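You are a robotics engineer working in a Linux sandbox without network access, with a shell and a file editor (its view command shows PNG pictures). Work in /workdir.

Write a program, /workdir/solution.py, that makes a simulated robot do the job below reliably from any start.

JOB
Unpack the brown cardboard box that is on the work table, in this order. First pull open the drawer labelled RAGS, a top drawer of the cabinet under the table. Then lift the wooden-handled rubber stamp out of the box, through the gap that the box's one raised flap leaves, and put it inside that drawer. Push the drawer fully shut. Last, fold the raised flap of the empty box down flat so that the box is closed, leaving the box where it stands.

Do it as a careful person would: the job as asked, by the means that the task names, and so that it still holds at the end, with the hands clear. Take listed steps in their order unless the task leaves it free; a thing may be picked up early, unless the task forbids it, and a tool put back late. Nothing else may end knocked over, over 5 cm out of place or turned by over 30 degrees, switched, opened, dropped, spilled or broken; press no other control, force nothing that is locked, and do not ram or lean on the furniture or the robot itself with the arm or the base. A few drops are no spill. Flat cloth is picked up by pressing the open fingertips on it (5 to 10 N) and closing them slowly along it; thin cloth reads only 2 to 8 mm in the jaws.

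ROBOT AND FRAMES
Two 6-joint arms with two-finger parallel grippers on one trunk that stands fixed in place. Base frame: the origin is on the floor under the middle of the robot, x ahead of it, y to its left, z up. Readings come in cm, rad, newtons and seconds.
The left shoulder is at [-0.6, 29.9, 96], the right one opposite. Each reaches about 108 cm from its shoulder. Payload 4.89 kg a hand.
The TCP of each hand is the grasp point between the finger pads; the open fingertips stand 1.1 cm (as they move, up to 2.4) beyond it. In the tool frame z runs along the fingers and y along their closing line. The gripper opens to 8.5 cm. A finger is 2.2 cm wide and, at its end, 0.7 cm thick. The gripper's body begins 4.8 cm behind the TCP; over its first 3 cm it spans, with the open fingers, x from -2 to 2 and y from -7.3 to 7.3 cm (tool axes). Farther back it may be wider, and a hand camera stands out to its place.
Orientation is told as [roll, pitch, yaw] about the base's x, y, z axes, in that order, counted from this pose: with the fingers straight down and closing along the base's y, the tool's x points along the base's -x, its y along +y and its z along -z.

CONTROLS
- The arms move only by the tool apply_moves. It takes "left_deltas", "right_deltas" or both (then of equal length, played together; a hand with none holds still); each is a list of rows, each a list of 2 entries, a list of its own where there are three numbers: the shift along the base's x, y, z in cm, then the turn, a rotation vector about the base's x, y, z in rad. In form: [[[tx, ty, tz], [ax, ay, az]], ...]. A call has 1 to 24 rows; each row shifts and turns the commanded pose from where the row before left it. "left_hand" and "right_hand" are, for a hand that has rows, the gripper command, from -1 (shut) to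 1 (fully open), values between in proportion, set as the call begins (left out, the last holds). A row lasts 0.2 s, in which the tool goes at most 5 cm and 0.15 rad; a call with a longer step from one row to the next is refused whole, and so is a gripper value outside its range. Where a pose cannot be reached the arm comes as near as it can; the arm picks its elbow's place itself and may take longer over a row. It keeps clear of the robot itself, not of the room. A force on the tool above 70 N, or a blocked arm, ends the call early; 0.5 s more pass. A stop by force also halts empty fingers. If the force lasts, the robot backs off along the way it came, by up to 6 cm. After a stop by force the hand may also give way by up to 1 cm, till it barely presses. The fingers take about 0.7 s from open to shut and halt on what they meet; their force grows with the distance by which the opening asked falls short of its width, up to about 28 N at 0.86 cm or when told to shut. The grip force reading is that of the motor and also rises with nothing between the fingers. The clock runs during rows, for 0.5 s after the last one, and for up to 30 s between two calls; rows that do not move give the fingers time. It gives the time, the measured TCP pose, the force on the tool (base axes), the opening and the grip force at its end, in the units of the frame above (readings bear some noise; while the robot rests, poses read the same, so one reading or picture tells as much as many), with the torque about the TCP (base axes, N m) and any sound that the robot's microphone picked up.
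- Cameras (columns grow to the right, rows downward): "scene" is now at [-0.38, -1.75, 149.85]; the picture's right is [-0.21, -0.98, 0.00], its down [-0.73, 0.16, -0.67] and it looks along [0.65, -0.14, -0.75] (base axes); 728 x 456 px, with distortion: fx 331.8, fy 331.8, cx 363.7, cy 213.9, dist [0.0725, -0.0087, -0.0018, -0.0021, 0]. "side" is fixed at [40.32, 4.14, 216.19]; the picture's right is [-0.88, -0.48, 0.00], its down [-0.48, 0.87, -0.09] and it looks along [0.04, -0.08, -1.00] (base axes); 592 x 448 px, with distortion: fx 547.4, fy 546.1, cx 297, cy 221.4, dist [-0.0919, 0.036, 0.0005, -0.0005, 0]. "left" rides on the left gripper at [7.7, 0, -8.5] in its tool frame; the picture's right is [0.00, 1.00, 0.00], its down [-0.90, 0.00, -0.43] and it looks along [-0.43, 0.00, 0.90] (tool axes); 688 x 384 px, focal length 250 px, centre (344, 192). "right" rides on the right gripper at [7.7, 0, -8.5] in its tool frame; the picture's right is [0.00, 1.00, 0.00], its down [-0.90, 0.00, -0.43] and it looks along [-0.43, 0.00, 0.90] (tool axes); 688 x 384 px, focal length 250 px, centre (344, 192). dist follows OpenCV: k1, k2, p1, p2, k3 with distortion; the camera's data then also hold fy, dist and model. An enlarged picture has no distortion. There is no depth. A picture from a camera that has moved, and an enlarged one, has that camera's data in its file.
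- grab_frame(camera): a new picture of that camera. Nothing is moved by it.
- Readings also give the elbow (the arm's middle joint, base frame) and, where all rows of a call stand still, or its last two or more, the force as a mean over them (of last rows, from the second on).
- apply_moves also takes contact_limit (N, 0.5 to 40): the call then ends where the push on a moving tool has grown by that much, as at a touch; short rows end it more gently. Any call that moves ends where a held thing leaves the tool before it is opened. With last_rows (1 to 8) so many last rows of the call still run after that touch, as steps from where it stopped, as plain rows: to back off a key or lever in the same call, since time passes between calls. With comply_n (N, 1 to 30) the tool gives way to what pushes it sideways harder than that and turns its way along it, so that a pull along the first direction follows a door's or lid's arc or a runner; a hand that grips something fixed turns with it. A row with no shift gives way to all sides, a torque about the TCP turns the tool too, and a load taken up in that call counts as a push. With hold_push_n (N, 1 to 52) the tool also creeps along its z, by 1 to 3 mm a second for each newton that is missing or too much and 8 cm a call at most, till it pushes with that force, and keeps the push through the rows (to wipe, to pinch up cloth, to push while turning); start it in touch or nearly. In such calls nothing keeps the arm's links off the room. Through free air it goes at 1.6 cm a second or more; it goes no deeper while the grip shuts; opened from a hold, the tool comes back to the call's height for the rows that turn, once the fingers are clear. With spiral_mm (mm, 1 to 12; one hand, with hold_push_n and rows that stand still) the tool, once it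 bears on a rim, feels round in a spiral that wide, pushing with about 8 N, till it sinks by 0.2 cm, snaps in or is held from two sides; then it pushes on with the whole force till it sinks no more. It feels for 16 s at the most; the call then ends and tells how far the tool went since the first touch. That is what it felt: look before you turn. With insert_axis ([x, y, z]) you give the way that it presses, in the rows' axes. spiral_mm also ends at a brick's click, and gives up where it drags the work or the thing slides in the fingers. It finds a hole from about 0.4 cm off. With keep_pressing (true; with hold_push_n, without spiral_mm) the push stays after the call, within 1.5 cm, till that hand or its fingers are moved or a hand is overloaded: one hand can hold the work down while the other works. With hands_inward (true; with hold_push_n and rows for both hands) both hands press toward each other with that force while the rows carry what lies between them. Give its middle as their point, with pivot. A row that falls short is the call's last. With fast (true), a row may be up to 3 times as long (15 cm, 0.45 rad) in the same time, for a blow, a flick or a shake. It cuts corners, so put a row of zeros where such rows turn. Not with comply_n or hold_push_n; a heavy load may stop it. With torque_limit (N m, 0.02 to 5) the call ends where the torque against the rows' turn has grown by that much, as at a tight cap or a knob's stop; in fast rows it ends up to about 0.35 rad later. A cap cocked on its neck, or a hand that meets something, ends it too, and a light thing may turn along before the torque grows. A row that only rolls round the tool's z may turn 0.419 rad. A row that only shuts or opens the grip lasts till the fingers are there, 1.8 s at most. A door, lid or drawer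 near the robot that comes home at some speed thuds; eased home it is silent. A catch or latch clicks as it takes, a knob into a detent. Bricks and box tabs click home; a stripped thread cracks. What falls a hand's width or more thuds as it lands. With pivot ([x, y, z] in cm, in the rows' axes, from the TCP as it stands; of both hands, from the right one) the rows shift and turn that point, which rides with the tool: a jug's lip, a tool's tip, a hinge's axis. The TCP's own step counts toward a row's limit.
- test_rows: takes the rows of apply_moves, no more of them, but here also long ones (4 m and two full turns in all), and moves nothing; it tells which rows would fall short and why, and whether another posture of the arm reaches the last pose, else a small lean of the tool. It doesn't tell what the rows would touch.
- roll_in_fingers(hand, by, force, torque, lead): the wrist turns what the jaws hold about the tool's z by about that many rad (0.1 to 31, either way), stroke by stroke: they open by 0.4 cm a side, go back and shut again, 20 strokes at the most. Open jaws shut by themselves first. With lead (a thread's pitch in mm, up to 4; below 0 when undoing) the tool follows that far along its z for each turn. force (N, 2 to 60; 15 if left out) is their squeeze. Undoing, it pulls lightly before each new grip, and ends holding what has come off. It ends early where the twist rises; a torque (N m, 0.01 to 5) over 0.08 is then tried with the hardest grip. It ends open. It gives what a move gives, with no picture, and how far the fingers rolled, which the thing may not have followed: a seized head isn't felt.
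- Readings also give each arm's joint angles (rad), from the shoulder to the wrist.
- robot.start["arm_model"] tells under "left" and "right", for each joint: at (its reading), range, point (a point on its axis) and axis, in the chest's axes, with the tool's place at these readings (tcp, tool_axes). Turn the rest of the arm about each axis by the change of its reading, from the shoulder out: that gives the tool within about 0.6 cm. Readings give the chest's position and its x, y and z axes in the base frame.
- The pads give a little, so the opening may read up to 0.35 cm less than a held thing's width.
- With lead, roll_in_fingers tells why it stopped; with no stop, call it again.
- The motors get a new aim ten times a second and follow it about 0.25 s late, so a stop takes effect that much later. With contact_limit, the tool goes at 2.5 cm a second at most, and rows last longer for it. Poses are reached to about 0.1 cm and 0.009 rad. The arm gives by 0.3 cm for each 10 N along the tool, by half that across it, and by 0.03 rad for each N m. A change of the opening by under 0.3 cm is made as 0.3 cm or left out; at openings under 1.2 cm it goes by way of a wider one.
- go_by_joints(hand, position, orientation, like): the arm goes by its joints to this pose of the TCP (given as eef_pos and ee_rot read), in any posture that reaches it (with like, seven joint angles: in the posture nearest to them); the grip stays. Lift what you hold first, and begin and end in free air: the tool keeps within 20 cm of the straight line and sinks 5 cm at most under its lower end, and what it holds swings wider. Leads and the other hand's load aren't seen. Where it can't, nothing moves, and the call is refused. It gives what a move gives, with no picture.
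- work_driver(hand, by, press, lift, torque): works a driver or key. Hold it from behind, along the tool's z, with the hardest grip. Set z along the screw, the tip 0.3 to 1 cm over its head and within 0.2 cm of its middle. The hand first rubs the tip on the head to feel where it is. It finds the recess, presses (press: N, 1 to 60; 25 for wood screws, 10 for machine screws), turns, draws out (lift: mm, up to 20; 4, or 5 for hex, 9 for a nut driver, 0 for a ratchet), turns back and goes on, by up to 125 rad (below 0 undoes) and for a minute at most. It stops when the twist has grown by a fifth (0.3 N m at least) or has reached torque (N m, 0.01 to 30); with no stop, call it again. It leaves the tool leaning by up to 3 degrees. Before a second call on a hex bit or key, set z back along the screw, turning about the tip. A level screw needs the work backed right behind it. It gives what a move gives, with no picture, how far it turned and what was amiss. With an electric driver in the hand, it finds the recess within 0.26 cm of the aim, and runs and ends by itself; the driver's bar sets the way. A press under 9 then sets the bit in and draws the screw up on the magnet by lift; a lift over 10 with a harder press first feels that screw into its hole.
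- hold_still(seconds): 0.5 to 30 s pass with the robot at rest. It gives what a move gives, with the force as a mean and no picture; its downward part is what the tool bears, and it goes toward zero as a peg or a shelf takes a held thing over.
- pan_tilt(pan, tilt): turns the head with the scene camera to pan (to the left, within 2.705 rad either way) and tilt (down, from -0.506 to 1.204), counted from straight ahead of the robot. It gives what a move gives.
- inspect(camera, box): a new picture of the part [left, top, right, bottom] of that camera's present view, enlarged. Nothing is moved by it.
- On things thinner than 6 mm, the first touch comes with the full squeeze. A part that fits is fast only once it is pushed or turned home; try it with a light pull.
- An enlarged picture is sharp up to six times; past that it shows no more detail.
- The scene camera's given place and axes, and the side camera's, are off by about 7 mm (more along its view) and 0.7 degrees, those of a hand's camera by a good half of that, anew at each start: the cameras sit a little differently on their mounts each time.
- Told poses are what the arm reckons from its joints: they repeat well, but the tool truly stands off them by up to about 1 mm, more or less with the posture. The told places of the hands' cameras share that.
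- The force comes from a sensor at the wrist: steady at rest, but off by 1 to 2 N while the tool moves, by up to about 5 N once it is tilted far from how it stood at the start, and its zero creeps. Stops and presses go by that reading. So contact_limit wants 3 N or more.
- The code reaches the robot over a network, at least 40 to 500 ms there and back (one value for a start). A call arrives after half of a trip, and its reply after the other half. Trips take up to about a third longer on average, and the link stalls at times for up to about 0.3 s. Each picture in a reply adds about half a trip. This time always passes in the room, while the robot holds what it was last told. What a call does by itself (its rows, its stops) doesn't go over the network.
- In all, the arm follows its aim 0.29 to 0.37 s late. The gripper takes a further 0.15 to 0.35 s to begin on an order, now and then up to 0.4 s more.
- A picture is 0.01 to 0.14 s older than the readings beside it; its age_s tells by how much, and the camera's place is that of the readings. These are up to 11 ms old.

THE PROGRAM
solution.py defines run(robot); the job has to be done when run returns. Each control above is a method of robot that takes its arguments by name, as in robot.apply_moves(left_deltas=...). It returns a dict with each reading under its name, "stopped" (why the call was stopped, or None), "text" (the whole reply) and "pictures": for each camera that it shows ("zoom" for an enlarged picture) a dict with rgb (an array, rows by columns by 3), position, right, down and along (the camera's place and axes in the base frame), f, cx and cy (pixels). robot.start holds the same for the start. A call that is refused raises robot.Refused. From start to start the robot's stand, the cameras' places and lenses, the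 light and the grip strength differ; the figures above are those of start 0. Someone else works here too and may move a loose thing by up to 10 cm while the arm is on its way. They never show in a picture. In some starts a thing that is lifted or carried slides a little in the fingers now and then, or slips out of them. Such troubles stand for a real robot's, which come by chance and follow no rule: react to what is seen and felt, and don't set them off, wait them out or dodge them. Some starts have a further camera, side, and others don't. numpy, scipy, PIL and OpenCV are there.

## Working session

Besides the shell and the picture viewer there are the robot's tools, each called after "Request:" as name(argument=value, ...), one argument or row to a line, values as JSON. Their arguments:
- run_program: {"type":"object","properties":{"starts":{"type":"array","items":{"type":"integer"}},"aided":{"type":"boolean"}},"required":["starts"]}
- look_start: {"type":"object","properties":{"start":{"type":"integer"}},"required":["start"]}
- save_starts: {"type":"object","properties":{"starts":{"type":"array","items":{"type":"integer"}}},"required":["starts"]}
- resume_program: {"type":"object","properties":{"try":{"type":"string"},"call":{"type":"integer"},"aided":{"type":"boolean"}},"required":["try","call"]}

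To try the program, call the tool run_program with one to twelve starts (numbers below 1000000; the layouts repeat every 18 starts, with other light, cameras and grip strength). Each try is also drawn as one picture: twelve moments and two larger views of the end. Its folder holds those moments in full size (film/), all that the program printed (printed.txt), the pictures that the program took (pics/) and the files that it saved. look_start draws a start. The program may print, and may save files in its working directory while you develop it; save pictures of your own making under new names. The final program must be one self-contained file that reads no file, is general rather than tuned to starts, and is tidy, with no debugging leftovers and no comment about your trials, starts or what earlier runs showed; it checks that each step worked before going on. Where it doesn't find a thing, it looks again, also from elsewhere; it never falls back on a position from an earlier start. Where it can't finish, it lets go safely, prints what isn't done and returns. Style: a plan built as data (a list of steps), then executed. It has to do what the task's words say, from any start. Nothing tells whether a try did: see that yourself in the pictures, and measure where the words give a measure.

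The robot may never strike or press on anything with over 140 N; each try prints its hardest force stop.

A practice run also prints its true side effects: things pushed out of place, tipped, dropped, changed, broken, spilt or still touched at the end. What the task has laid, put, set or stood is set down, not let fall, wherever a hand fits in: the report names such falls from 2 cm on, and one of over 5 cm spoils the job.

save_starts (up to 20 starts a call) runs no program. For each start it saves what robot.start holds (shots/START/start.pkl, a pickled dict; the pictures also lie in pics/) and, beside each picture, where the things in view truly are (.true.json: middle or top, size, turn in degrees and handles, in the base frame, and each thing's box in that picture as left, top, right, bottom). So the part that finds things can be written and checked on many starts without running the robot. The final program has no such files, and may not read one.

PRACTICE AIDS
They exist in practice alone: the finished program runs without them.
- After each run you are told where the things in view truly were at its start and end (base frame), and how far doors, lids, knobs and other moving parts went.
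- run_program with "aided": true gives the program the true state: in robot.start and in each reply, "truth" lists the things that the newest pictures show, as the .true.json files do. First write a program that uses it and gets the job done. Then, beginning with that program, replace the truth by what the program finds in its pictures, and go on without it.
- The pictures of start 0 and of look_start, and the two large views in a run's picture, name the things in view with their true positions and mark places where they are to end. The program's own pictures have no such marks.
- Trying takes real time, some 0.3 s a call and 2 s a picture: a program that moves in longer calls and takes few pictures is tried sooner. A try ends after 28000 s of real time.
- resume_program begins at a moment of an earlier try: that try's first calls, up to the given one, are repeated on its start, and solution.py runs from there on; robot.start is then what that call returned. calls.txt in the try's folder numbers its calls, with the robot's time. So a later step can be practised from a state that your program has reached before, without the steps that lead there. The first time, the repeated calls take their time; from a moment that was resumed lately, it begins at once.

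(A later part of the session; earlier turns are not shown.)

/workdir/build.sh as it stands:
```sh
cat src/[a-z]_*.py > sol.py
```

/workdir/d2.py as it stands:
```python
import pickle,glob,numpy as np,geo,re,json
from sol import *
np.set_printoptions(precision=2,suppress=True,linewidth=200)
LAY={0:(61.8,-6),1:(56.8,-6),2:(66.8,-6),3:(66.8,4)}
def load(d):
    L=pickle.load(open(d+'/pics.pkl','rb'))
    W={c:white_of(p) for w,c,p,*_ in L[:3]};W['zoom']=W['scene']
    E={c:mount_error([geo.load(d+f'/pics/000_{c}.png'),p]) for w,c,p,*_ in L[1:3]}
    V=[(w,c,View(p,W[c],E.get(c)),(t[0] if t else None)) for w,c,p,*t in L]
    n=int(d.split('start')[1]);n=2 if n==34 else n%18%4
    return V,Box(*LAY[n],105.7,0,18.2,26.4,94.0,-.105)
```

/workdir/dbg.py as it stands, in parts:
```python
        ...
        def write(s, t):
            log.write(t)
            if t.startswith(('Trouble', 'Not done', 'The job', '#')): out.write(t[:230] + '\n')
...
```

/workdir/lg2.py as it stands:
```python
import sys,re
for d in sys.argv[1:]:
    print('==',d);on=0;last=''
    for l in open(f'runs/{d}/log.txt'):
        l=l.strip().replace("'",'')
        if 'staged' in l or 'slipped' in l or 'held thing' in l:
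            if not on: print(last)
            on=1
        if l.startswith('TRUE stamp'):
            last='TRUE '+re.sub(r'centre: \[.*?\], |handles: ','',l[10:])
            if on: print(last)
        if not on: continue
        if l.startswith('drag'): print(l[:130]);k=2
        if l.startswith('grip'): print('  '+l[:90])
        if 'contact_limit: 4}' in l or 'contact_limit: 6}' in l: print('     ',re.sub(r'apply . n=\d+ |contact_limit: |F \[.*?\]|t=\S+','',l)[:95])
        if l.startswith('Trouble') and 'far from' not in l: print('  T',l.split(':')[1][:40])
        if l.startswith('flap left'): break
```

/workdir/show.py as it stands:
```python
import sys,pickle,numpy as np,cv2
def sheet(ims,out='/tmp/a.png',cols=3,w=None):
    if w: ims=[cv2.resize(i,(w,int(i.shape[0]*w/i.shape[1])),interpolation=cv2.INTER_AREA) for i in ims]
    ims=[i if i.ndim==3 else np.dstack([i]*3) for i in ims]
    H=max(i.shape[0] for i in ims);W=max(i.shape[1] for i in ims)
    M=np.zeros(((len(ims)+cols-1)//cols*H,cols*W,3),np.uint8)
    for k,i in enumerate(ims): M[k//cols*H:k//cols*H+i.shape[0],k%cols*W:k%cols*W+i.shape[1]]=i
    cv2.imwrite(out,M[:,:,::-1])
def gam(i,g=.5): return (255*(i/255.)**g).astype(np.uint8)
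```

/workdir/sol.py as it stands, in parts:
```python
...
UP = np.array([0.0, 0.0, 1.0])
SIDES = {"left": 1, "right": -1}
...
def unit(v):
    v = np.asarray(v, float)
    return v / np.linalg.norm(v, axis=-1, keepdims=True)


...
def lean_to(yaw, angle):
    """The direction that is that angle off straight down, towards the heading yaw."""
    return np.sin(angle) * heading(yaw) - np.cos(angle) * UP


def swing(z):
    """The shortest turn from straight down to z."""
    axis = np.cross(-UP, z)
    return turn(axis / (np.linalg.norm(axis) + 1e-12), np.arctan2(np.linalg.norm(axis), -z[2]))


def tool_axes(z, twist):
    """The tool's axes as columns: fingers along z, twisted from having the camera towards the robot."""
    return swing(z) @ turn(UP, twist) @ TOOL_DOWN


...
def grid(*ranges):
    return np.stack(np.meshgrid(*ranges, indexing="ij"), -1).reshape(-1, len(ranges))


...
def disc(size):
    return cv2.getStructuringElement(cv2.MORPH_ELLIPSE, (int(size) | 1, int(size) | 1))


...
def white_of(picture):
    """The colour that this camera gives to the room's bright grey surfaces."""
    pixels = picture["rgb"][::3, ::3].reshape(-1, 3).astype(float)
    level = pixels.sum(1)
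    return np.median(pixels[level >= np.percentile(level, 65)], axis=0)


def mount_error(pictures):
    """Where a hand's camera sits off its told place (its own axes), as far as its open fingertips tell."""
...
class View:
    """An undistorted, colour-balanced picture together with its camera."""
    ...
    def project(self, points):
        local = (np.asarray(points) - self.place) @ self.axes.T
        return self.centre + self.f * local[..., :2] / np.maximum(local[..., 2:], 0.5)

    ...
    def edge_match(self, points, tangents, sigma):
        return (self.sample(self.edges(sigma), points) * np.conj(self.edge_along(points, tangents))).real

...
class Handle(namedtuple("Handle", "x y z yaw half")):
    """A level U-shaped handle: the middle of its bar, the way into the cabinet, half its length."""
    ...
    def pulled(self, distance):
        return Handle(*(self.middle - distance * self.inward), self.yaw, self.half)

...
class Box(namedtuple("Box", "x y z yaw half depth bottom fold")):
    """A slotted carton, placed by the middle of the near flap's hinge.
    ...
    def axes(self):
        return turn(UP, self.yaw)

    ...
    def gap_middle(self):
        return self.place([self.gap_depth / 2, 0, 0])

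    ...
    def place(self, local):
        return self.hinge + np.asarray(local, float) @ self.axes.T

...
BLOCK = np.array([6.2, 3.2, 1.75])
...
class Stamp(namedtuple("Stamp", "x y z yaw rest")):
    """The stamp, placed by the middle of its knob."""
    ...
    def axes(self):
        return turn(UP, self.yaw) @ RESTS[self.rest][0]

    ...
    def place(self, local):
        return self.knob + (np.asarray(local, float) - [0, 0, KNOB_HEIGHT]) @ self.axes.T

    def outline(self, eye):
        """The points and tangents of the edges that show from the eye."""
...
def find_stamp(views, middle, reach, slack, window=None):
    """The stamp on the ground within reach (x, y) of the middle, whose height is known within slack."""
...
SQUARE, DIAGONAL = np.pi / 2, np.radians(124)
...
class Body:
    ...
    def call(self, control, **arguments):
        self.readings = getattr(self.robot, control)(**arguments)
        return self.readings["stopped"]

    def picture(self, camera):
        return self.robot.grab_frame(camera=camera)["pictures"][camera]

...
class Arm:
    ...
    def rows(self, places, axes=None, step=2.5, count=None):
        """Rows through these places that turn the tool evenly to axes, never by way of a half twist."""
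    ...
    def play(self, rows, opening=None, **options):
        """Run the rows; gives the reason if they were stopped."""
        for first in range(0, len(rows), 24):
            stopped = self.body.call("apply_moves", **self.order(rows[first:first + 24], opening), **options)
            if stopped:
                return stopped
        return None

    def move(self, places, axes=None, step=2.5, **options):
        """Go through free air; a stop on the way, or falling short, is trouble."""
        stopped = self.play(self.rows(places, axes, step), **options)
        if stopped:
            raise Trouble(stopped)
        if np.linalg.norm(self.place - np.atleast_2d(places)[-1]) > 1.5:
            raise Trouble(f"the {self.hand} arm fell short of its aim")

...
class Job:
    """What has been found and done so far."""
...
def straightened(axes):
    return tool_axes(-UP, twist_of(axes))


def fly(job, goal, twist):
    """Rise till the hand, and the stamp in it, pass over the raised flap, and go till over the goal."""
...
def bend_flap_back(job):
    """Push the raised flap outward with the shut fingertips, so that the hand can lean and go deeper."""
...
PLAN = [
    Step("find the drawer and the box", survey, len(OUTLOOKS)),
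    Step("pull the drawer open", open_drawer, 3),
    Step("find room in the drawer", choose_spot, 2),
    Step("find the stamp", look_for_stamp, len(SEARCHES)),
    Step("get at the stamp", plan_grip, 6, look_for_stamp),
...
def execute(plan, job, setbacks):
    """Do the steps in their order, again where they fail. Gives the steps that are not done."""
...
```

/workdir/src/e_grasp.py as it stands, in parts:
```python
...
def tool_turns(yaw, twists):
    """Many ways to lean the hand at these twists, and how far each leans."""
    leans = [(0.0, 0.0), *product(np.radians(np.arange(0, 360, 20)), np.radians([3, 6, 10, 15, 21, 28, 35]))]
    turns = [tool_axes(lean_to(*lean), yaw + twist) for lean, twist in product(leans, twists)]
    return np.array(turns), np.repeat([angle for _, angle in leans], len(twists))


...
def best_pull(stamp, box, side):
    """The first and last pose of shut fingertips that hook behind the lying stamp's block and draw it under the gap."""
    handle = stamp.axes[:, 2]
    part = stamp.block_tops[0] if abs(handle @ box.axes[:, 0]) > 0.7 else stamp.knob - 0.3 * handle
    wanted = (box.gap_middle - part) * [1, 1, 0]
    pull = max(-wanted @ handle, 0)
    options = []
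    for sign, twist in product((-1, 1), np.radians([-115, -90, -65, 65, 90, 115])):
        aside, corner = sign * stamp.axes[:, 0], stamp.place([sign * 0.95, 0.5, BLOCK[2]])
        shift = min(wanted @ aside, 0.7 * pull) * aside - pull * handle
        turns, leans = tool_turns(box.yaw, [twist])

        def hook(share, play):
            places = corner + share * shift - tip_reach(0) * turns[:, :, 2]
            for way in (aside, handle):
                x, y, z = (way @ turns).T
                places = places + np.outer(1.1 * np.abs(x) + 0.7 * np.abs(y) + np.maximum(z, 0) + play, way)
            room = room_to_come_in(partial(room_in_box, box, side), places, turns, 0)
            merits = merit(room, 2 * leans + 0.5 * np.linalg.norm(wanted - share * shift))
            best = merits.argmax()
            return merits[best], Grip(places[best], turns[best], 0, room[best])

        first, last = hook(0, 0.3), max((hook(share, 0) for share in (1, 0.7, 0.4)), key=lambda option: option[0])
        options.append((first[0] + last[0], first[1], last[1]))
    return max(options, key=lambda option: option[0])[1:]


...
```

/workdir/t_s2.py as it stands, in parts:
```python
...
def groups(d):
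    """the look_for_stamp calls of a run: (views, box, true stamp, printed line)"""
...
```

```bash
cd /workdir; grep -A4 "^drag" runs/021_start6/log.txt | cut -c1-170 | head -12; cat t_c2.py; ls runs/021_start6/film
```

```text
drag [[73.46, -11.72, 99.22], [0.08, -0.46, -0.88], [75.07, -3.76, 99.42], [0.24, 0.09, -0.97]] 1.57 -0.03
  t=144.7 apply r n=6 {'right_hand': -1.0} at [73.31, -6.24, 110.55] [-0.002, 0.002, 1.565] F [-0.1, -0.1, -0.4] op 0.0 
  t=147.9 apply r n=12 {} at [73.19, -10.0, 102.26] [-0.094, 0.482, 1.543] F [0.8, 0.8, 1.2] op 0.0 
  t=150.0 apply r n=15 {'contact_limit': 4} at [73.31, -10.54, 101.45] [-0.089, 0.48, 1.541] F [0.6, 0.6, 0.4] op 0.0 stopped in row 7 (right hand): the force on the tool
Trouble trying to get at the stamp: the stamp was too far from the gap
--
drag [[73.27, -11.75, 99.22], [0.08, -0.46, -0.88], [74.98, -3.78, 99.42], [0.24, 0.09, -0.97]] 1.57 -0.13
  t=170.5 apply r n=5 {'right_hand': -1.0} at [73.21, -6.27, 110.59] [-0.002, -0.002, 1.571] F [-0.2, 0.6, 0.3] op 0.0 
  t=173.7 apply r n=12 {} at [73.04, -10.05, 102.29] [-0.094, 0.483, 1.546] F [0.1, 0.9, 0.3] op 0.0 
  t=175.4 apply r n=15 {'contact_limit': 4} at [73.03, -10.43, 101.73] [-0.091, 0.483, 1.548] F [0.6, 1.1, 0.9] op 0.0 stopped in row 5 (right hand): the force on the too
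Trouble trying to get at the stamp: the stamp was too far from the gap
--
from sol import *
import re,json,glob,sys
np.set_printoptions(precision=2,suppress=True,linewidth=200)
for d in sorted(sum((glob.glob(f'runs/{r}_start*') for r in sys.argv[1:]),[])):
    piv=None;goal=None;seen=set()
    for l in open(d+'/log.txt'):
        if 'TRUE  flap' in l: piv=json.loads(re.search(r"'pivot': (\[.*?\])",l)[1])
        if l.startswith('box'): est=Box(*json.loads(l[4:l.index(']')+1]))
        if l.startswith(('grip','drag')): goal=np.array(json.loads(l[5:l.index(']]')+2])[0]);kind=l[:4]
        m=re.search(r"apply (.) .*'contact_limit': (4|3.5)\} at (\[.*?\]) (\[.*?\]) .* op (\S+) ?(.*)",l)
        if m and goal is not None:
            p=np.array(json.loads(m[3]));A=Rotation.from_euler('xyz',json.loads(m[4])).as_matrix()@TOOL_DOWN;op=float(m[5])
            short=np.linalg.norm(p-goal);goal=None
            if p[2]>100.6 and short<.5: continue
            B=Box(*piv,0,18.2,26.4,94.1,est.fold)
            x,y,z=B.local(hand_points(p[None],A[None],op))[0].T
            def at(z0,z1): return (z>z0)&(z<z1)
            k=(round(short),round(twist_of(A),1),kind)
            if k in seen: continue
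            seen.add(k)
            print(d[5:],kind,f'short {short:.1f} z {p[2]:.1f} op {op} tw {np.degrees(twist_of(A)):.0f} lean',A[:2,2],f'front {x[at(-3,0.2)].min():.2f} back {13.2-x[at(-1,.25)].max():.2f} {13.2-x[at(-1,.7)].max():.2f} side {5-np.abs(y[at(-1.2,-.2)]).max():.2f}',f'est dx {est.x-piv[0]:.2f} {est.x+est.flap-piv[0]-13.2:.2f} dy {est.y-piv[1]:.2f} dz {est.z-piv[2]:.2f}')
00_0s.png
01_12s.png
02_31s.png
03_47s.png
04_74s.png
05_92s.png
06_113s.png
07_134s.png
08_164s.png
09_195s.png
10_234s.png
11_265s.png
```

```bash
cd /workdir; cat > res.py <<'E'


def resumed(robot, folder, box, home):
    import pickle
    job = Job(robot)
    pics = pickle.load(open(f'/workdir/runs/{folder}/pics.pkl', 'rb'))
    for _, c, p, _ in pics[:3]:
        job.body.whites[c] = white_of(p)
        if c in SIDES: job.body.errors[c] = mount_error([p])
    job.box = Box(*box); job.home = np.array(home)
    job.handle = Handle(*(job.home - .55 * UP), 0, 7.); job.drawn = 21.9
    job.spot = job.handle.pulled(7.9).middle - 6 * UP
    job.arm = max(job.arms, key=lambda arm: arm.side * job.box.gap_middle[1])
    job.stamp = Stamp(0, 0, 0, 0, 'upright')
    return job
E
cat > exp.py <<'E'
def run(robot):
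    job = Job(robot); job.box = Box(66.83,-6.27,105.52,0,18.21,26.59,94.32,-0.12); job.handle = Handle(56,-4.7,81,0,7.)
    arm = job.arm = job.arms[1]
    fly(job, job.box.gap_middle, SQUARE)
    bend_flap_back(job)
    f = unit([0.08,-0.46,-0.88]); ax = tool_axes(f, 1.57); goal = np.array([73.3,-11.72,99.22])
    arm.move(job.box.gap_middle + 5 * UP, straightened(ax), opening=0)
    arm.move(goal - 4.5 * f, ax, step=.8)
    job.body.call('hold_still', seconds=1); r = job.body.readings
    F0, M0 = np.array(r['right_wrist_force']), np.array(r['right_moment'])
    for k in range(14):
        arm.play(arm.rows(goal - (3.8 - .15 * k) * f, count=1) + [[[0.]*3]*2] * 4); r = job.body.readings
        F, M = np.array(r['right_wrist_force']) - F0, np.array(r['right_moment']) - M0
        print('#', arm.place, F.round(1), (M * 100).round(0), 'tool', (F @ ax).round(1), (100 * M @ ax).round(0))
        if np.linalg.norm(F) > 7: break
    for c in ('scene', 'right'): job.body.picture(c)
    arm.move(goal - 7 * f)
E
cat sol.py exp.py dbg.py > solution.py
```

```text
(no output)
```

Request:
resume_program(
  try="021_start6",
  call=41,
  aided=true,
)

```text
start 6: the program ran to its end; ended at 131 s after 23 calls; force stops 0; side effects: stamp was dropped, not set down; rubber stamp was let fall 7 cm into its place; picture: runs/022_start6/film.png
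truly, at the start (base frame, cm): rag drawer middle [74.4, -4.5, 80.0], slid to 0.0 (shut 0.0, open 40.0); rubber stamp middle [74.0, -6.0, 98.5], turned 0.0 degrees; cardboard box front flap middle [66.1, -6.0, 112.2], turned to 6.0 degrees (shut -90.0, open 60.0)
truly, at the end (base frame, cm): rag drawer middle [52.5, -4.5, 80.0], slid to 21.89 (shut 0.0, open 40.0); rubber stamp middle [71.0, -12.6, 96.2], turned -8.0 degrees; rag drawer top [62.1, -4.5, 75.7], turned 0.0 degrees; cardboard box front flap middle [62.1, -6.1, 110.4], turned to 44.6 degrees (shut -90.0, open 60.0); cardboard box middle [79.9, -6.0, 99.6], turned -90.0 degrees; cardboard box right flap middle [79.9, -17.6, 105.2], turned to -90.0 degrees (shut -90.0, open 60.0); cardboard box back flap middle [86.6, -6.0, 105.7], turned to -90.0 degrees (shut -90.0, open 60.0); cardboard box left flap middle [79.9, 5.6, 105.2], turned to -90.0 degrees (shut -90.0, open 60.0); masking tape middle [78.1, -16.0, 76.9], turned 0.0 degrees; shop rag middle [55.0, 2.0, 75.8], its own corners [[49.6, -10.4, 75.8], [49.8, -10.3, 76.0], [48.8, 13.6, 76.0], [48.6, 13.6, 75.8]], 52% lying open; nail brush middle [48.1, -17.0, 77.4], turned 0.0 degrees; steel tongs middle [101.4, 17.6, 95.2], turned 2.0 degrees; valve seat ring middle [90.5, 26.6, 94.9], turned 0.0 degrees; card drawer middle [74.4, -4.5, 64.0], slid to 0.0 (shut 0.0, open 40.0); measuring jug middle [115.5, -5.0, 101.2], turned 90.0 degrees; valve seat ring middle [96.4, 26.7, 94.9], turned 20.0 degrees
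truly, parts that move: rag drawer slides from 0 (shut) to 400 (open) mm: 0 at the start, 0 to 218.9 on the way, 218.9 at the end; cardboard box front flap turns from -90 (shut) to 60 (open) degrees: 6 at the start, 6 to 44.6 on the way, 44.6 at the end; cardboard box left flap turns from -90 (shut) to 60 (open) degrees: -90 at the start, -90 to -90 on the way, -90 at the end; cardboard box right flap turns from -90 (shut) to 60 (open) degrees: -90 at the start, -90 to -90 on the way, -90 at the end; cardboard box back flap turns from -90 (shut) to 60 (open) degrees: -90 at the start, -90 to -90 on the way, -90 at the end; card drawer slides from 0 (shut) to 400 (open) mm: 0 at the start, 0 to 0 on the way, 0 at the end
#
#
#
#
#
#
#
#
#
#
```

```bash
cd /workdir; grep "^#" runs/022_start6/log.txt
```

```text
# [ 72.98 -10.02 102.62] [-0.6 -0.3 -0.1] [ 2. -9.  5.] tool [0.2 0.6 0.2] [10. -2. -0.]
# [ 72.95 -10.02 102.41] [0.  0.1 0. ] [-2. -2.  1.] tool [-0.1 -0.  -0. ] [ 2.  2. -0.]
# [ 73.07 -10.12 102.3 ] [ 0.  -0.7  0.5] [11.  2.  5.] tool [ 0.9 -0.  -0.1] [  0. -11.  -4.]
# [ 73.06 -10.12 102.19] [ 0.  -0.4  0.4] [8. 1. 3.] tool [ 0.5 -0.  -0.2] [ 0. -8. -2.]
# [ 72.96 -10.29 102.02] [-0.1  0.   0.3] [3. 1. 3.] tool [ 0.1  0.1 -0.3] [ 0. -3. -3.]
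# [ 73.06 -10.28 101.91] [ 0.2 -0.3  0.1] [5. 3. 1.] tool [ 0.3 -0.2  0.1] [-2. -5. -2.]
# [ 73.15 -10.38 101.84] [-0.2 -0.2 -0.1] [ 0. -2.  2.] tool [0.1 0.2 0.2] [ 3. -0. -1.]
# [ 73.05 -10.45 101.69] [1.1 0.1 3. ] [11. 26. -5.] tool [ 1.3 -1.3 -2.6] [-26. -11.  -7.]
# [ 73.13 -10.51 101.57] [0.6 0.6 4.2] [ 9. 24. -3.] tool [ 1.4 -0.9 -3.9] [-23.  -9.  -8.]
# [ 73.06 -10.54 101.52] [2.2 2.6 6.5] [  9.  50. -20.] tool [ 0.7 -2.8 -6.8] [-54.  -8.  -5.]
```

```bash
cd /workdir; python - <<'E'
p='src/e_grasp.py';s=open(p).read()
s=s.replace('''    leans = [(0.0, 0.0), *product(np.radians(np.arange(0, 360, 20)), np.radians([3, 6, 10, 15, 21, 28, 35]))]
    turns = [tool_axes(lean_to(*lean), yaw + twist) for lean, twist in product(leans, twists)]
    return np.array(turns), np.repeat([angle for _, angle in leans], len(twists))
''','''    steps = np.outer([-1, 1], np.radians([0, 2, 4, 7, 10, 14, 19, 25, 32]))
    leans = [(yaw + np.arctan2(y, x), np.hypot(x, y)) for x, y in grid(*[np.unique(steps)] * 2) if np.hypot(x, y) < 0.6]
    swings = np.array([swing(lean_to(*lean)) for lean in leans])
    turns = swings[:, None] @ np.array([tool_axes(-UP, yaw + twist) for twist in twists])
    return turns.reshape(-1, 3, 3), np.repeat([angle for _, angle in leans], len(twists))
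''')
s=s.replace("stamp.place([sign * 0.95, 0.5, BLOCK[2]])","stamp.place([sign * 0.95, 0.7, BLOCK[2]])")
open(p,'w').write(s)
E
sh build.sh; sed -i 's/^cases=\[/cases=[(66.8,-6,70.7,-14.9,-.12,-1),(66.8,-6,73.2,-15.2,0,-1),(66.8,-6,73.2,3.2,3.14,-1),/' t_g2.py; OMP_NUM_THREADS=1 python t_g2.py
```

```text
knob [-2.75 -8.85] room -1.14 tw 88 5.5 1.7 hook [-0.33 -6.56] [ 0.   -0.53] 90 0.03 -> [2.33 2.67] [0.24 0.  ] 0.42
knob [-0.25 -9.15] room -1.13 tw 82 6.3 1.8 hook [ 1.9  -6.49] [ 0.17 -0.42] 90 -0.01 -> [1.82 3.  ] [0.17 0.03] 0.33
knob [-0.25  9.25] room -1.67 tw 88 6.3 1.7 hook [1.9  6.59] [0.17 0.42] -90 -0.1 -> [ 1.81 -3.  ] [ 0.17 -0.03] 0.34
knob [-2.64 -6.65] room 0.05 tw 130 3.0 1.1 hook [-3.41 -2.99] [-0.33 -0.03] -90 0.35 -> [-0.3   3.57] [-0.03  0.12] 0.38
knob [-0.25  6.55] room -0.14 tw -94 3.9 1.6 hook [-1.89  3.36] [-0.17  0.12] -90 0.32 -> [-1.3  -3.25] [-0.12 -0.07] 0.34
knob [0.96 7.65] room -1.1 tw 88 4.7 1.9 hook [-1.29  5.07] [-0.12  0.32] -90 0.27 -> [-2.02 -2.87] [-0.17 -0.03] 0.35
knob [-2.55 -7.55] room -0.47 tw 88 5.5 1.8 hook [-0.77 -4.7 ] [-0.07 -0.33] 90 0.33 -> [1.64 3.1 ] [0.17 0.07] 0.38
knob [1.45 7.35] room -1.15 tw 154 3.0 1.6 hook [-1.26  5.17] [-0.12  0.32] -90 0.3 -> [-2.54 -2.48] [-0.24  0.  ] 0.45
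knob [ 1.86 -8.75] room -0.9 tw 88 6.3 1.9 hook [ 3.71 -5.7 ] [ 0.32 -0.32] 90 -0.14 -> [1.36 3.22] [0.12 0.07] 0.3
knob [-4.04 -6.35] room -0.74 tw 142 3.0 1.4 hook [-0.81 -5.01] [-0.07 -0.33] 90 0.29 -> [3.26 1.63] [0.33 0.  ] 0.51
knob [-1.25  7.25] room -0.21 tw -88 3.9 1.3 hook [-2.38  3.79] [-0.24  0.12] -90 0.18 -> [-0.73 -3.47] [-0.07 -0.12] 0.32
knob [ 2.75 -6.55] room -0.35 tw 82 4.7 1.8 hook [-0.25 -4.77] [-0.03 -0.33] 90 0.39 -> [-2.89  2.1 ] [-0.24  0.07] 0.25
knob [-0.94 -7.05] room -0.21 tw 94 4.7 1.7 hook [ 1.38 -4.46] [ 0.12 -0.24] 90 0.26 -> [2.15 2.81] [0.24 0.  ] 0.27
knob [-1.75  1.95] room -0.1 tw 112 4.7 1.9 hook [-0.36  5.42] [-0.03  0.42] -90 0.24 -> [-0.76  5.63] [-0.07  0.42] 0.32
-2 [(-0.03, 4.7), (0.12, 5.5), (0.29, 3.9), (0.23, 4.7), (0.12, 3.9)]
-1.3 [(0.14, 3.9), (0.14, 3.9), (0.3, 4.7), (0.27, 3.9), (0.16, 6.3)]
-0.7 [(0.11, 4.7), (0.26, 4.7), (0.26, 4.7), (0.25, 3.9), (0.08, 5.5)]
0 [(0.1, 4.7), (0.28, 3.9), (0.28, 3.9), (0.25, 4.7), (0.07, 3.9)]
0.7 [(0.09, 4.7), (0.27, 4.7), (0.29, 3.9), (0.25, 3.9), (0.08, 4.7)]
1.3 [(0.15, 6.3), (0.18, 4.7), (0.26, 3.9), (0.25, 3.9), (0.15, 3.9)]
2 [(-0.05, 3.9), (0.15, 3.9), (0.28, 4.7), (0.29, 3.9), (0.16, 3.9)]
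[ 68.9  -6.  100.9] [ 0.  0. -1.] 124.0 0.2911133839354658
[ 68.99  -6.   100.9 ] [ 0.03  0.   -1.  ] 124.0 0.4471609635036998
[ 69.09  -6.   100.9 ] [ 0.03  0.   -1.  ] 124.0 0.3710477193573336
[ 69.19  -6.   100.9 ] [ 0.07  0.   -1.  ] 124.0 0.46437840379843287
[ 69.38  -6.   100.9 ] [ 0.12  0.   -0.99] 124.0 0.566350296747073
```

```bash
cd /workdir; cat > exp.py <<'E'
def run(robot):
    job = resumed(robot, '021_start6', (66.83,-6.27,105.52,0,18.21,26.59,94.32,-0.12), [56.05,-4.74,81.66])
    print('staged')
    print('#', [s.goal for s in execute(PLAN[3:8], job, (Trouble, robot.Refused))])
E
cat sol.py res.py exp.py dbg.py > solution.py
```

```text
(no output)
```

Request:
resume_program(
  try="021_start6",
  call=41,
  aided=true,
)

```text
start 6: the program ran to its end; ended at 145 s after 37 calls; force stops 0; side effects: stamp was dropped, not set down; rubber stamp was let fall 7 cm into its place; picture: runs/023_start6/film.png
truly, at the start (base frame, cm): rag drawer middle [74.4, -4.5, 80.0], slid to 0.0 (shut 0.0, open 40.0); rubber stamp middle [74.0, -6.0, 98.5], turned 0.0 degrees; cardboard box front flap middle [66.1, -6.0, 112.2], turned to 6.0 degrees (shut -90.0, open 60.0)
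truly, at the end (base frame, cm): rag drawer middle [52.5, -4.5, 80.0], slid to 21.89 (shut 0.0, open 40.0); rag drawer top [62.1, -4.5, 75.7], turned 0.0 degrees; cardboard box front flap middle [66.1, -6.0, 112.2], turned to 6.0 degrees (shut -90.0, open 60.0); nail brush middle [48.1, -17.0, 77.4], turned 0.0 degrees; cardboard box right flap middle [80.0, -17.6, 105.2], turned to -90.0 degrees (shut -90.0, open 60.0); cardboard box middle [80.0, -6.0, 99.6], turned -90.0 degrees; shop rag middle [55.0, 2.0, 75.8], its own corners [[49.6, -10.4, 75.8], [49.8, -10.3, 76.0], [48.8, 13.6, 76.0], [48.6, 13.6, 75.8]], 52% lying open; masking tape middle [78.1, -16.0, 76.9], turned 0.0 degrees; cardboard box left flap middle [80.0, 5.6, 105.2], turned to -90.0 degrees (shut -90.0, open 60.0); cardboard box back flap middle [86.7, -6.0, 105.7], turned to -90.0 degrees (shut -90.0, open 60.0)
truly, parts that move: rag drawer slides from 0 (shut) to 400 (open) mm: 0 at the start, 0 to 218.9 on the way, 218.9 at the end; cardboard box front flap turns from -90 (shut) to 60 (open) degrees: 6 at the start, 6 to 6 on the way, 6 at the end; cardboard box right flap turns from -90 (shut) to 60 (open) degrees: -90 at the start, -90 to -90 on the way, -90 at the end; cardboard box back flap turns from -90 (shut) to 60 (open) degrees: -90 at the start, -90 to -90 on the way, -90 at the end; cardboard box left flap turns from -90 (shut) to 60 (open) degrees: -90 at the start, -90 to -90 on the way, -90 at the end; card drawer slides from 0 (shut) to 400 (open) mm: 0 at the start, 0 to 0 on the way, 0 at the end
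Trouble trying to find the stamp: the stamp is not in sight
Trouble trying to find the stamp: the stamp is not in sight
Trouble trying to find the stamp: the stamp is not in sight
Trouble trying to find the stamp: the stamp is not in sight
#
```

```bash
cd /workdir; python lg2.py 023_start6
```

```text
== 023_start6

TRUE {yaw: -8.0, tilt: 89, [[70.8, -14.7, 96.2]]}
  T  the stamp is not in sight
  T  the stamp is not in sight
  T  the stamp is not in sight
  T  the stamp is not in sight
```

```bash
cd /workdir; grep "^stamp\|^box" runs/023_start6/log.txt; python - <<'E'
from show import *
P=pickle.load(open('runs/023_start6/pics.pkl','rb'))
ims=[gam(P[k][2]['rgb']) for k in (2,3,6,7)]
sheet(ims,cols=2)
E
```

```text
box [66.7, -6.39, 105.52, -0.0, 18.21, 26.59, 94.32, -0.1] 0.47
stamp [71.15, -15.33, 96.4, -0.08] on its side 0.31
box [66.68, -6.4, 105.52, -0.0, 18.21, 26.59, 94.32, -0.1] 0.49
stamp [70.33, -14.94, 96.2, 6.14] on its side 0.32
box [66.7, -6.42, 105.52, -0.0, 18.21, 26.59, 94.32, -0.13] 0.48
stamp [68.29, -13.04, 106.7, 1.61] on its end 0.27
box [66.68, -6.37, 105.52, -0.0, 18.21, 26.59, 94.32, -0.13] 0.48
stamp [39.05, -13.84, 76.09, 1.01] on its end 0.2
```

View /tmp/a.png

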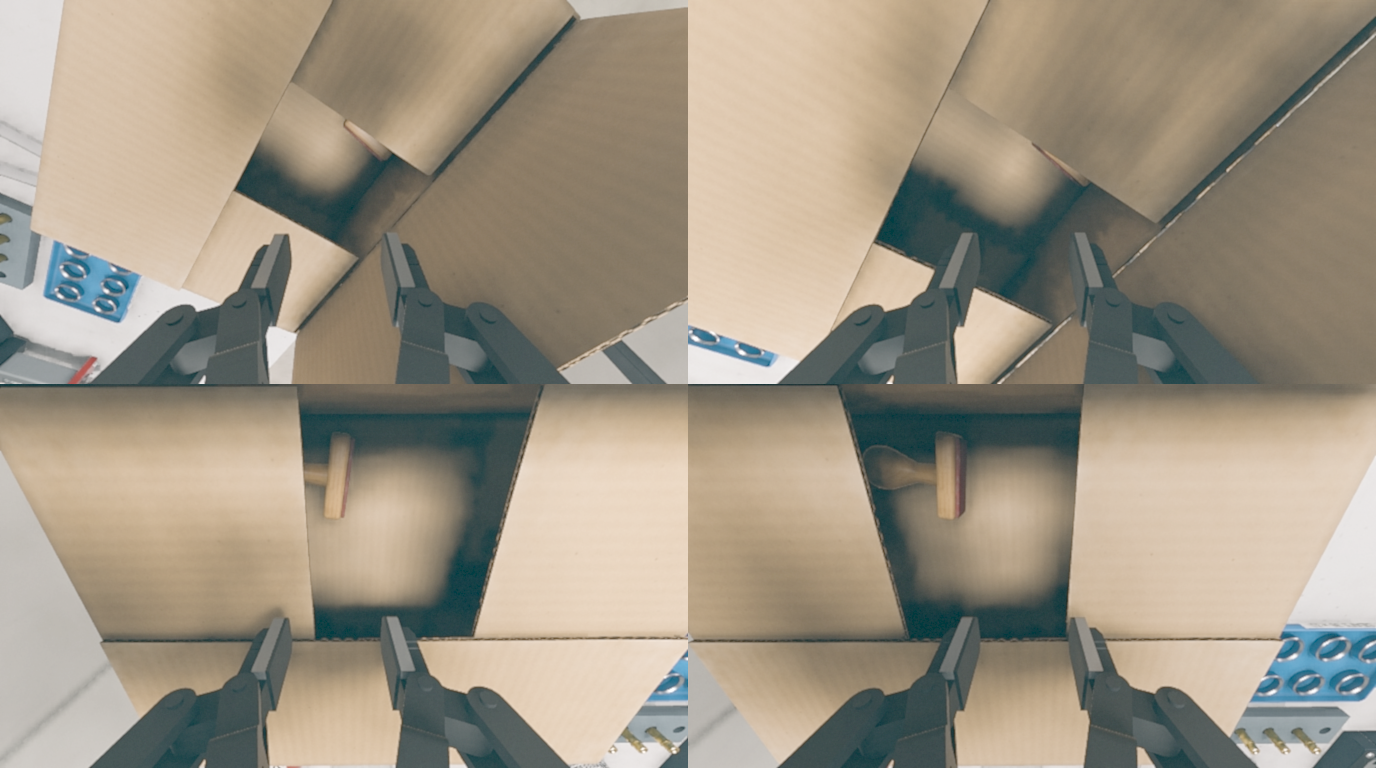

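```bash
cd /workdir; cat t_s2.py | head -40; cat > t_o.py <<'E'
from sol import *
from show import *
P=pickle.load(open('runs/023_start6/pics.pkl','rb'));Q=pickle.load(open('runs/021_start6/pics.pkl','rb'))
p0=[p for _,c,p,_ in Q[:3] if c=='right'][0];w=white_of(p0);e=mount_error([p0]);print(e)
ims=[]
for k in (5,6,7):
    v=View(P[k][2],w,e)
    st=Stamp(70.33,-14.94,96.2,6.14,'on its side')
    pts,t=st.outline(v.place);px=v.project(pts);c=px.mean(0).astype(int);S=5
    x0,y0=max(c[0]-60,0),max(c[1]-50,0)
    im=cv2.resize(gam(P[k][2]['rgb'])[y0:y0+100,x0:x0+120],None,fx=S,fy=S,interpolation=cv2.INTER_CUBIC)
    m=v.edge_match(pts,t,1.1)
    for p,mm in zip(px,m): cv2.circle(im,tuple((((p-[x0,y0])+.5)*S).astype(int).tolist()),2,(0,255,0) if mm>.3 else (0,0,255),-1)
    ims.append(im)
sheet(ims,w=500)
E
python t_o.py
```

```text
from d2 import *
import time,sys
def true_stamp(t):
    t=t['rubber stamp'];k=np.array(t['handles'][0]);c=np.array(t['centre'])
    if t['tilt']<20: return Stamp(*k,np.radians(t['yaw']),'upright')
    d=k-c
    return Stamp(*k,np.arctan2(d[1],d[0])+np.pi/2,'on its side')
def groups(d):
    """the look_for_stamp calls of a run: (views, box, true stamp, printed line)"""
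    V,_=load(d);out=[];cur=[];box=None
    for l in open(d+'/log.txt'):
        if l.startswith('   pic'):
            i=int(l.split()[1])
            if V[i][0] in('look_for_stamp','see_stamp_in_drawer') or V[i][0].startswith('look'): cur.append(i)
        if l.startswith('box'): box=Box(*json.loads(l[4:l.index(']')+1]))
        if l.startswith(('stamp','placed')):
            out.append(([V[i][2] for i in cur],box,true_stamp(V[cur[-1]][3]) if V[cur[-1]][3] else None,l.strip()));cur=[]
    return out
if __name__=='__main__':
  for s in (4,3,0,2):
    G=groups(f'runs/018_start{s}')
    for views,box,T,l in G[:4]:
        if len(views)<4: continue
        vs=views[1:]
        sc=lambda st,sg:edge_score(vs,[st.outline(v.place) for v in vs],box,sg)
        b,f=climb(lambda p:sc(Stamp(*p,T.rest),1),T[:4],[.2,.2,.3,.06])
        st=Stamp(*b,T.rest)
        per=[(round(float(edge_score([v],[st.outline(v.place)],box,1)),2),int(in_sight(v,st.outline(v.place)[0],box).sum())) for v in views]
        print(s,l,'| true',np.round(T[:4],2),T.rest,round(f,2),np.round(b-T[:4],2),per)
[ 0.55455621 -0.65188144 -0.47547456]
```

View /tmp/a.png

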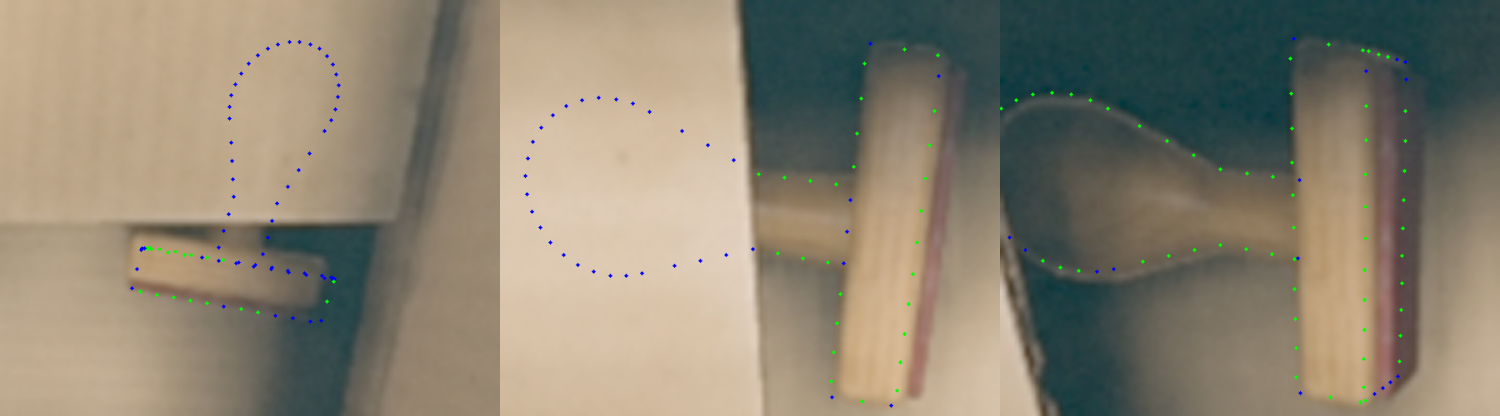

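```bash
cd /workdir; cat d2.py; cat > t_s4.py <<'E'
from t_s2 import *
from multiprocessing import Pool
import io,contextlib,copy,glob,sol
cv2.setNumThreads(1)
def erase(v,T):
    w=copy.copy(v);w.edge_maps={}
    m=np.zeros(v.grey.shape,np.uint8)
    pts=np.vstack([T.outline(v.place)[0],T.place(grid([-3.1,3.1],[-1.6,1.6],[0,1.75]))])
    cv2.fillConvexPoly(m,cv2.convexHull(np.round(v.project(pts)).astype(np.int32)),1)
    w.kill=cv2.dilate(m,disc(17))>0
    return w
_e=View.edges
def edges(s,sigma):
    e=_e(s,sigma)
    return e*~s.kill if hasattr(s,'kill') else e
View.edges=edges
def fs(*a):
    b=io.StringIO()
    with contextlib.redirect_stdout(b):
        try: find_stamp(*a)
        except Trouble: pass
    l=b.getvalue();return np.array(json.loads(l[6:l.index(']')+1])),float(l.split()[-1])
def one(d):
    out=[];seen=set()
    for n,(views,box,T,l) in enumerate(groups(d)):
        if T is None or len(views)!=4 or not 90<T.z<103: continue
        k='gap' if abs(views[-1].axes[0,1])<.9 else 'under'
        key=(round(T.x),round(T.y),k)
        if key in seen: continue
        seen.add(key)
        a=(box.place([box.flap/2+3,0,.5-box.height]),(9,13),1.6 if n==0 else .2,box.gap_corners)
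        r=[]
        for vs in (views[1:],views[2:]):
            p,f=fs(vs,*a);r+=[np.abs(p[:2]-T[:2]).max().round(1),f,fs([erase(v,T) for v in vs],*a)[1]]
        out.append((k,T.rest[:7],n==0,*r))
    return out
if __name__=='__main__':
    R=sum(Pool(8).map(one,sorted(glob.glob('runs/01[89]_start*')+glob.glob('runs/021_start*'))),[])
    for r in sorted(R): print(r[0],r[1],'first' if r[2] else '     ',' '.join(f'{x:.2f}' for x in r[3:6]),'|',' '.join(f'{x:.2f}' for x in r[6:]))
E
time OMP_NUM_THREADS=1 python t_s4.py
```

```text
import pickle,glob,numpy as np,geo,re,json
from sol import *
np.set_printoptions(precision=2,suppress=True,linewidth=200)
LAY={0:(61.8,-6),1:(56.8,-6),2:(66.8,-6),3:(66.8,4)}
def load(d):
    L=pickle.load(open(d+'/pics.pkl','rb'))
    W={c:white_of(p) for w,c,p,*_ in L[:3]};W['zoom']=W['scene']
    E={c:mount_error([geo.load(d+f'/pics/000_{c}.png'),p]) for w,c,p,*_ in L[1:3]}
    V=[(w,c,View(p,W[c],E.get(c)),(t[0] if t else None)) for w,c,p,*t in L]
    n=int(d.split('start')[1]);n=2 if n==34 else n%18%4
    return V,Box(*LAY[n],105.7,0,18.2,26.4,94.0,-.105)
gap on its        0.10 0.43 0.27 | 1.40 0.32 0.25
gap on its        0.10 0.45 0.25 | 0.10 0.39 0.25
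gap on its        0.10 0.51 0.22 | 0.10 0.49 0.19
gap on its        0.10 0.52 0.22 | 0.20 0.50 0.19
gap on its        0.20 0.43 0.28 | 0.20 0.36 0.25
gap on its        0.20 0.44 0.26 | 0.10 0.41 0.22
gap on its        0.20 0.44 0.29 | 0.10 0.37 0.27
gap on its        0.20 0.46 0.25 | 0.10 0.41 0.23
gap on its        0.20 0.51 0.23 | 0.20 0.48 0.22
gap on its        0.20 0.52 0.27 | 0.20 0.47 0.26
gap on its        0.20 0.53 0.24 | 0.30 0.48 0.23
gap on its        0.20 0.54 0.20 | 0.20 0.52 0.17
gap on its        0.30 0.42 0.27 | 0.20 0.37 0.26
gap on its        0.30 0.44 0.27 | 0.30 0.40 0.25
gap on its        0.30 0.47 0.28 | 0.20 0.45 0.26
gap on its        0.30 0.50 0.23 | 0.10 0.44 0.24
gap on its        0.40 0.42 0.29 | 4.80 0.29 0.27
gap on its        0.40 0.44 0.23 | 0.50 0.43 0.19
gap on its        0.50 0.32 0.26 | 15.60 0.25 0.25
gap on its        0.50 0.34 0.20 | 13.70 0.21 0.21
gap on its        14.70 0.27 0.27 | 9.40 0.27 0.27
gap upright       0.10 0.31 0.15 | 0.10 0.46 0.17
gap upright       0.10 0.45 0.22 | 0.00 0.40 0.17
gap upright       0.10 0.46 0.27 | 0.10 0.44 0.22
gap upright       0.10 0.47 0.19 | 0.00 0.46 0.17
gap upright       0.20 0.42 0.22 | 0.30 0.43 0.19
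gap upright first 0.00 0.46 0.21 | 0.10 0.45 0.19
gap upright first 0.00 0.48 0.29 | 0.00 0.48 0.15
gap upright first 0.00 0.49 0.19 | 0.00 0.48 0.18
gap upright first 0.10 0.46 0.20 | 0.10 0.46 0.19
gap upright first 0.10 0.47 0.21 | 0.10 0.46 0.18
gap upright first 0.10 0.47 0.22 | 0.10 0.47 0.19
gap upright first 0.10 0.47 0.23 | 0.10 0.46 0.19
gap upright first 0.10 0.48 0.21 | 0.10 0.48 0.18
gap upright first 0.10 0.48 0.26 | 0.10 0.48 0.17
gap upright first 0.10 0.49 0.22 | 0.10 0.48 0.19
gap upright first 0.20 0.43 0.22 | 0.20 0.42 0.19
gap upright first 0.20 0.43 0.23 | 0.20 0.42 0.21
gap upright first 0.20 0.44 0.21 | 0.10 0.44 0.22
gap upright first 0.20 0.45 0.17 | 0.20 0.46 0.16
gap upright first 0.20 0.45 0.18 | 0.30 0.46 0.16
under on its        0.10 0.34 0.26 | 0.10 0.33 0.26
under on its        0.10 0.48 0.28 | 0.20 0.50 0.28
under on its        0.20 0.46 0.27 | 0.10 0.45 0.27
under on its        0.20 0.49 0.29 | 0.20 0.49 0.29
under on its        0.20 0.50 0.27 | 0.20 0.47 0.27
under on its        0.40 0.41 0.26 | 0.20 0.45 0.26
under upright       0.10 0.47 0.27 | 0.10 0.48 0.27
real	5m35.210s
user	10m22.998s
sys	0m27.277s
```

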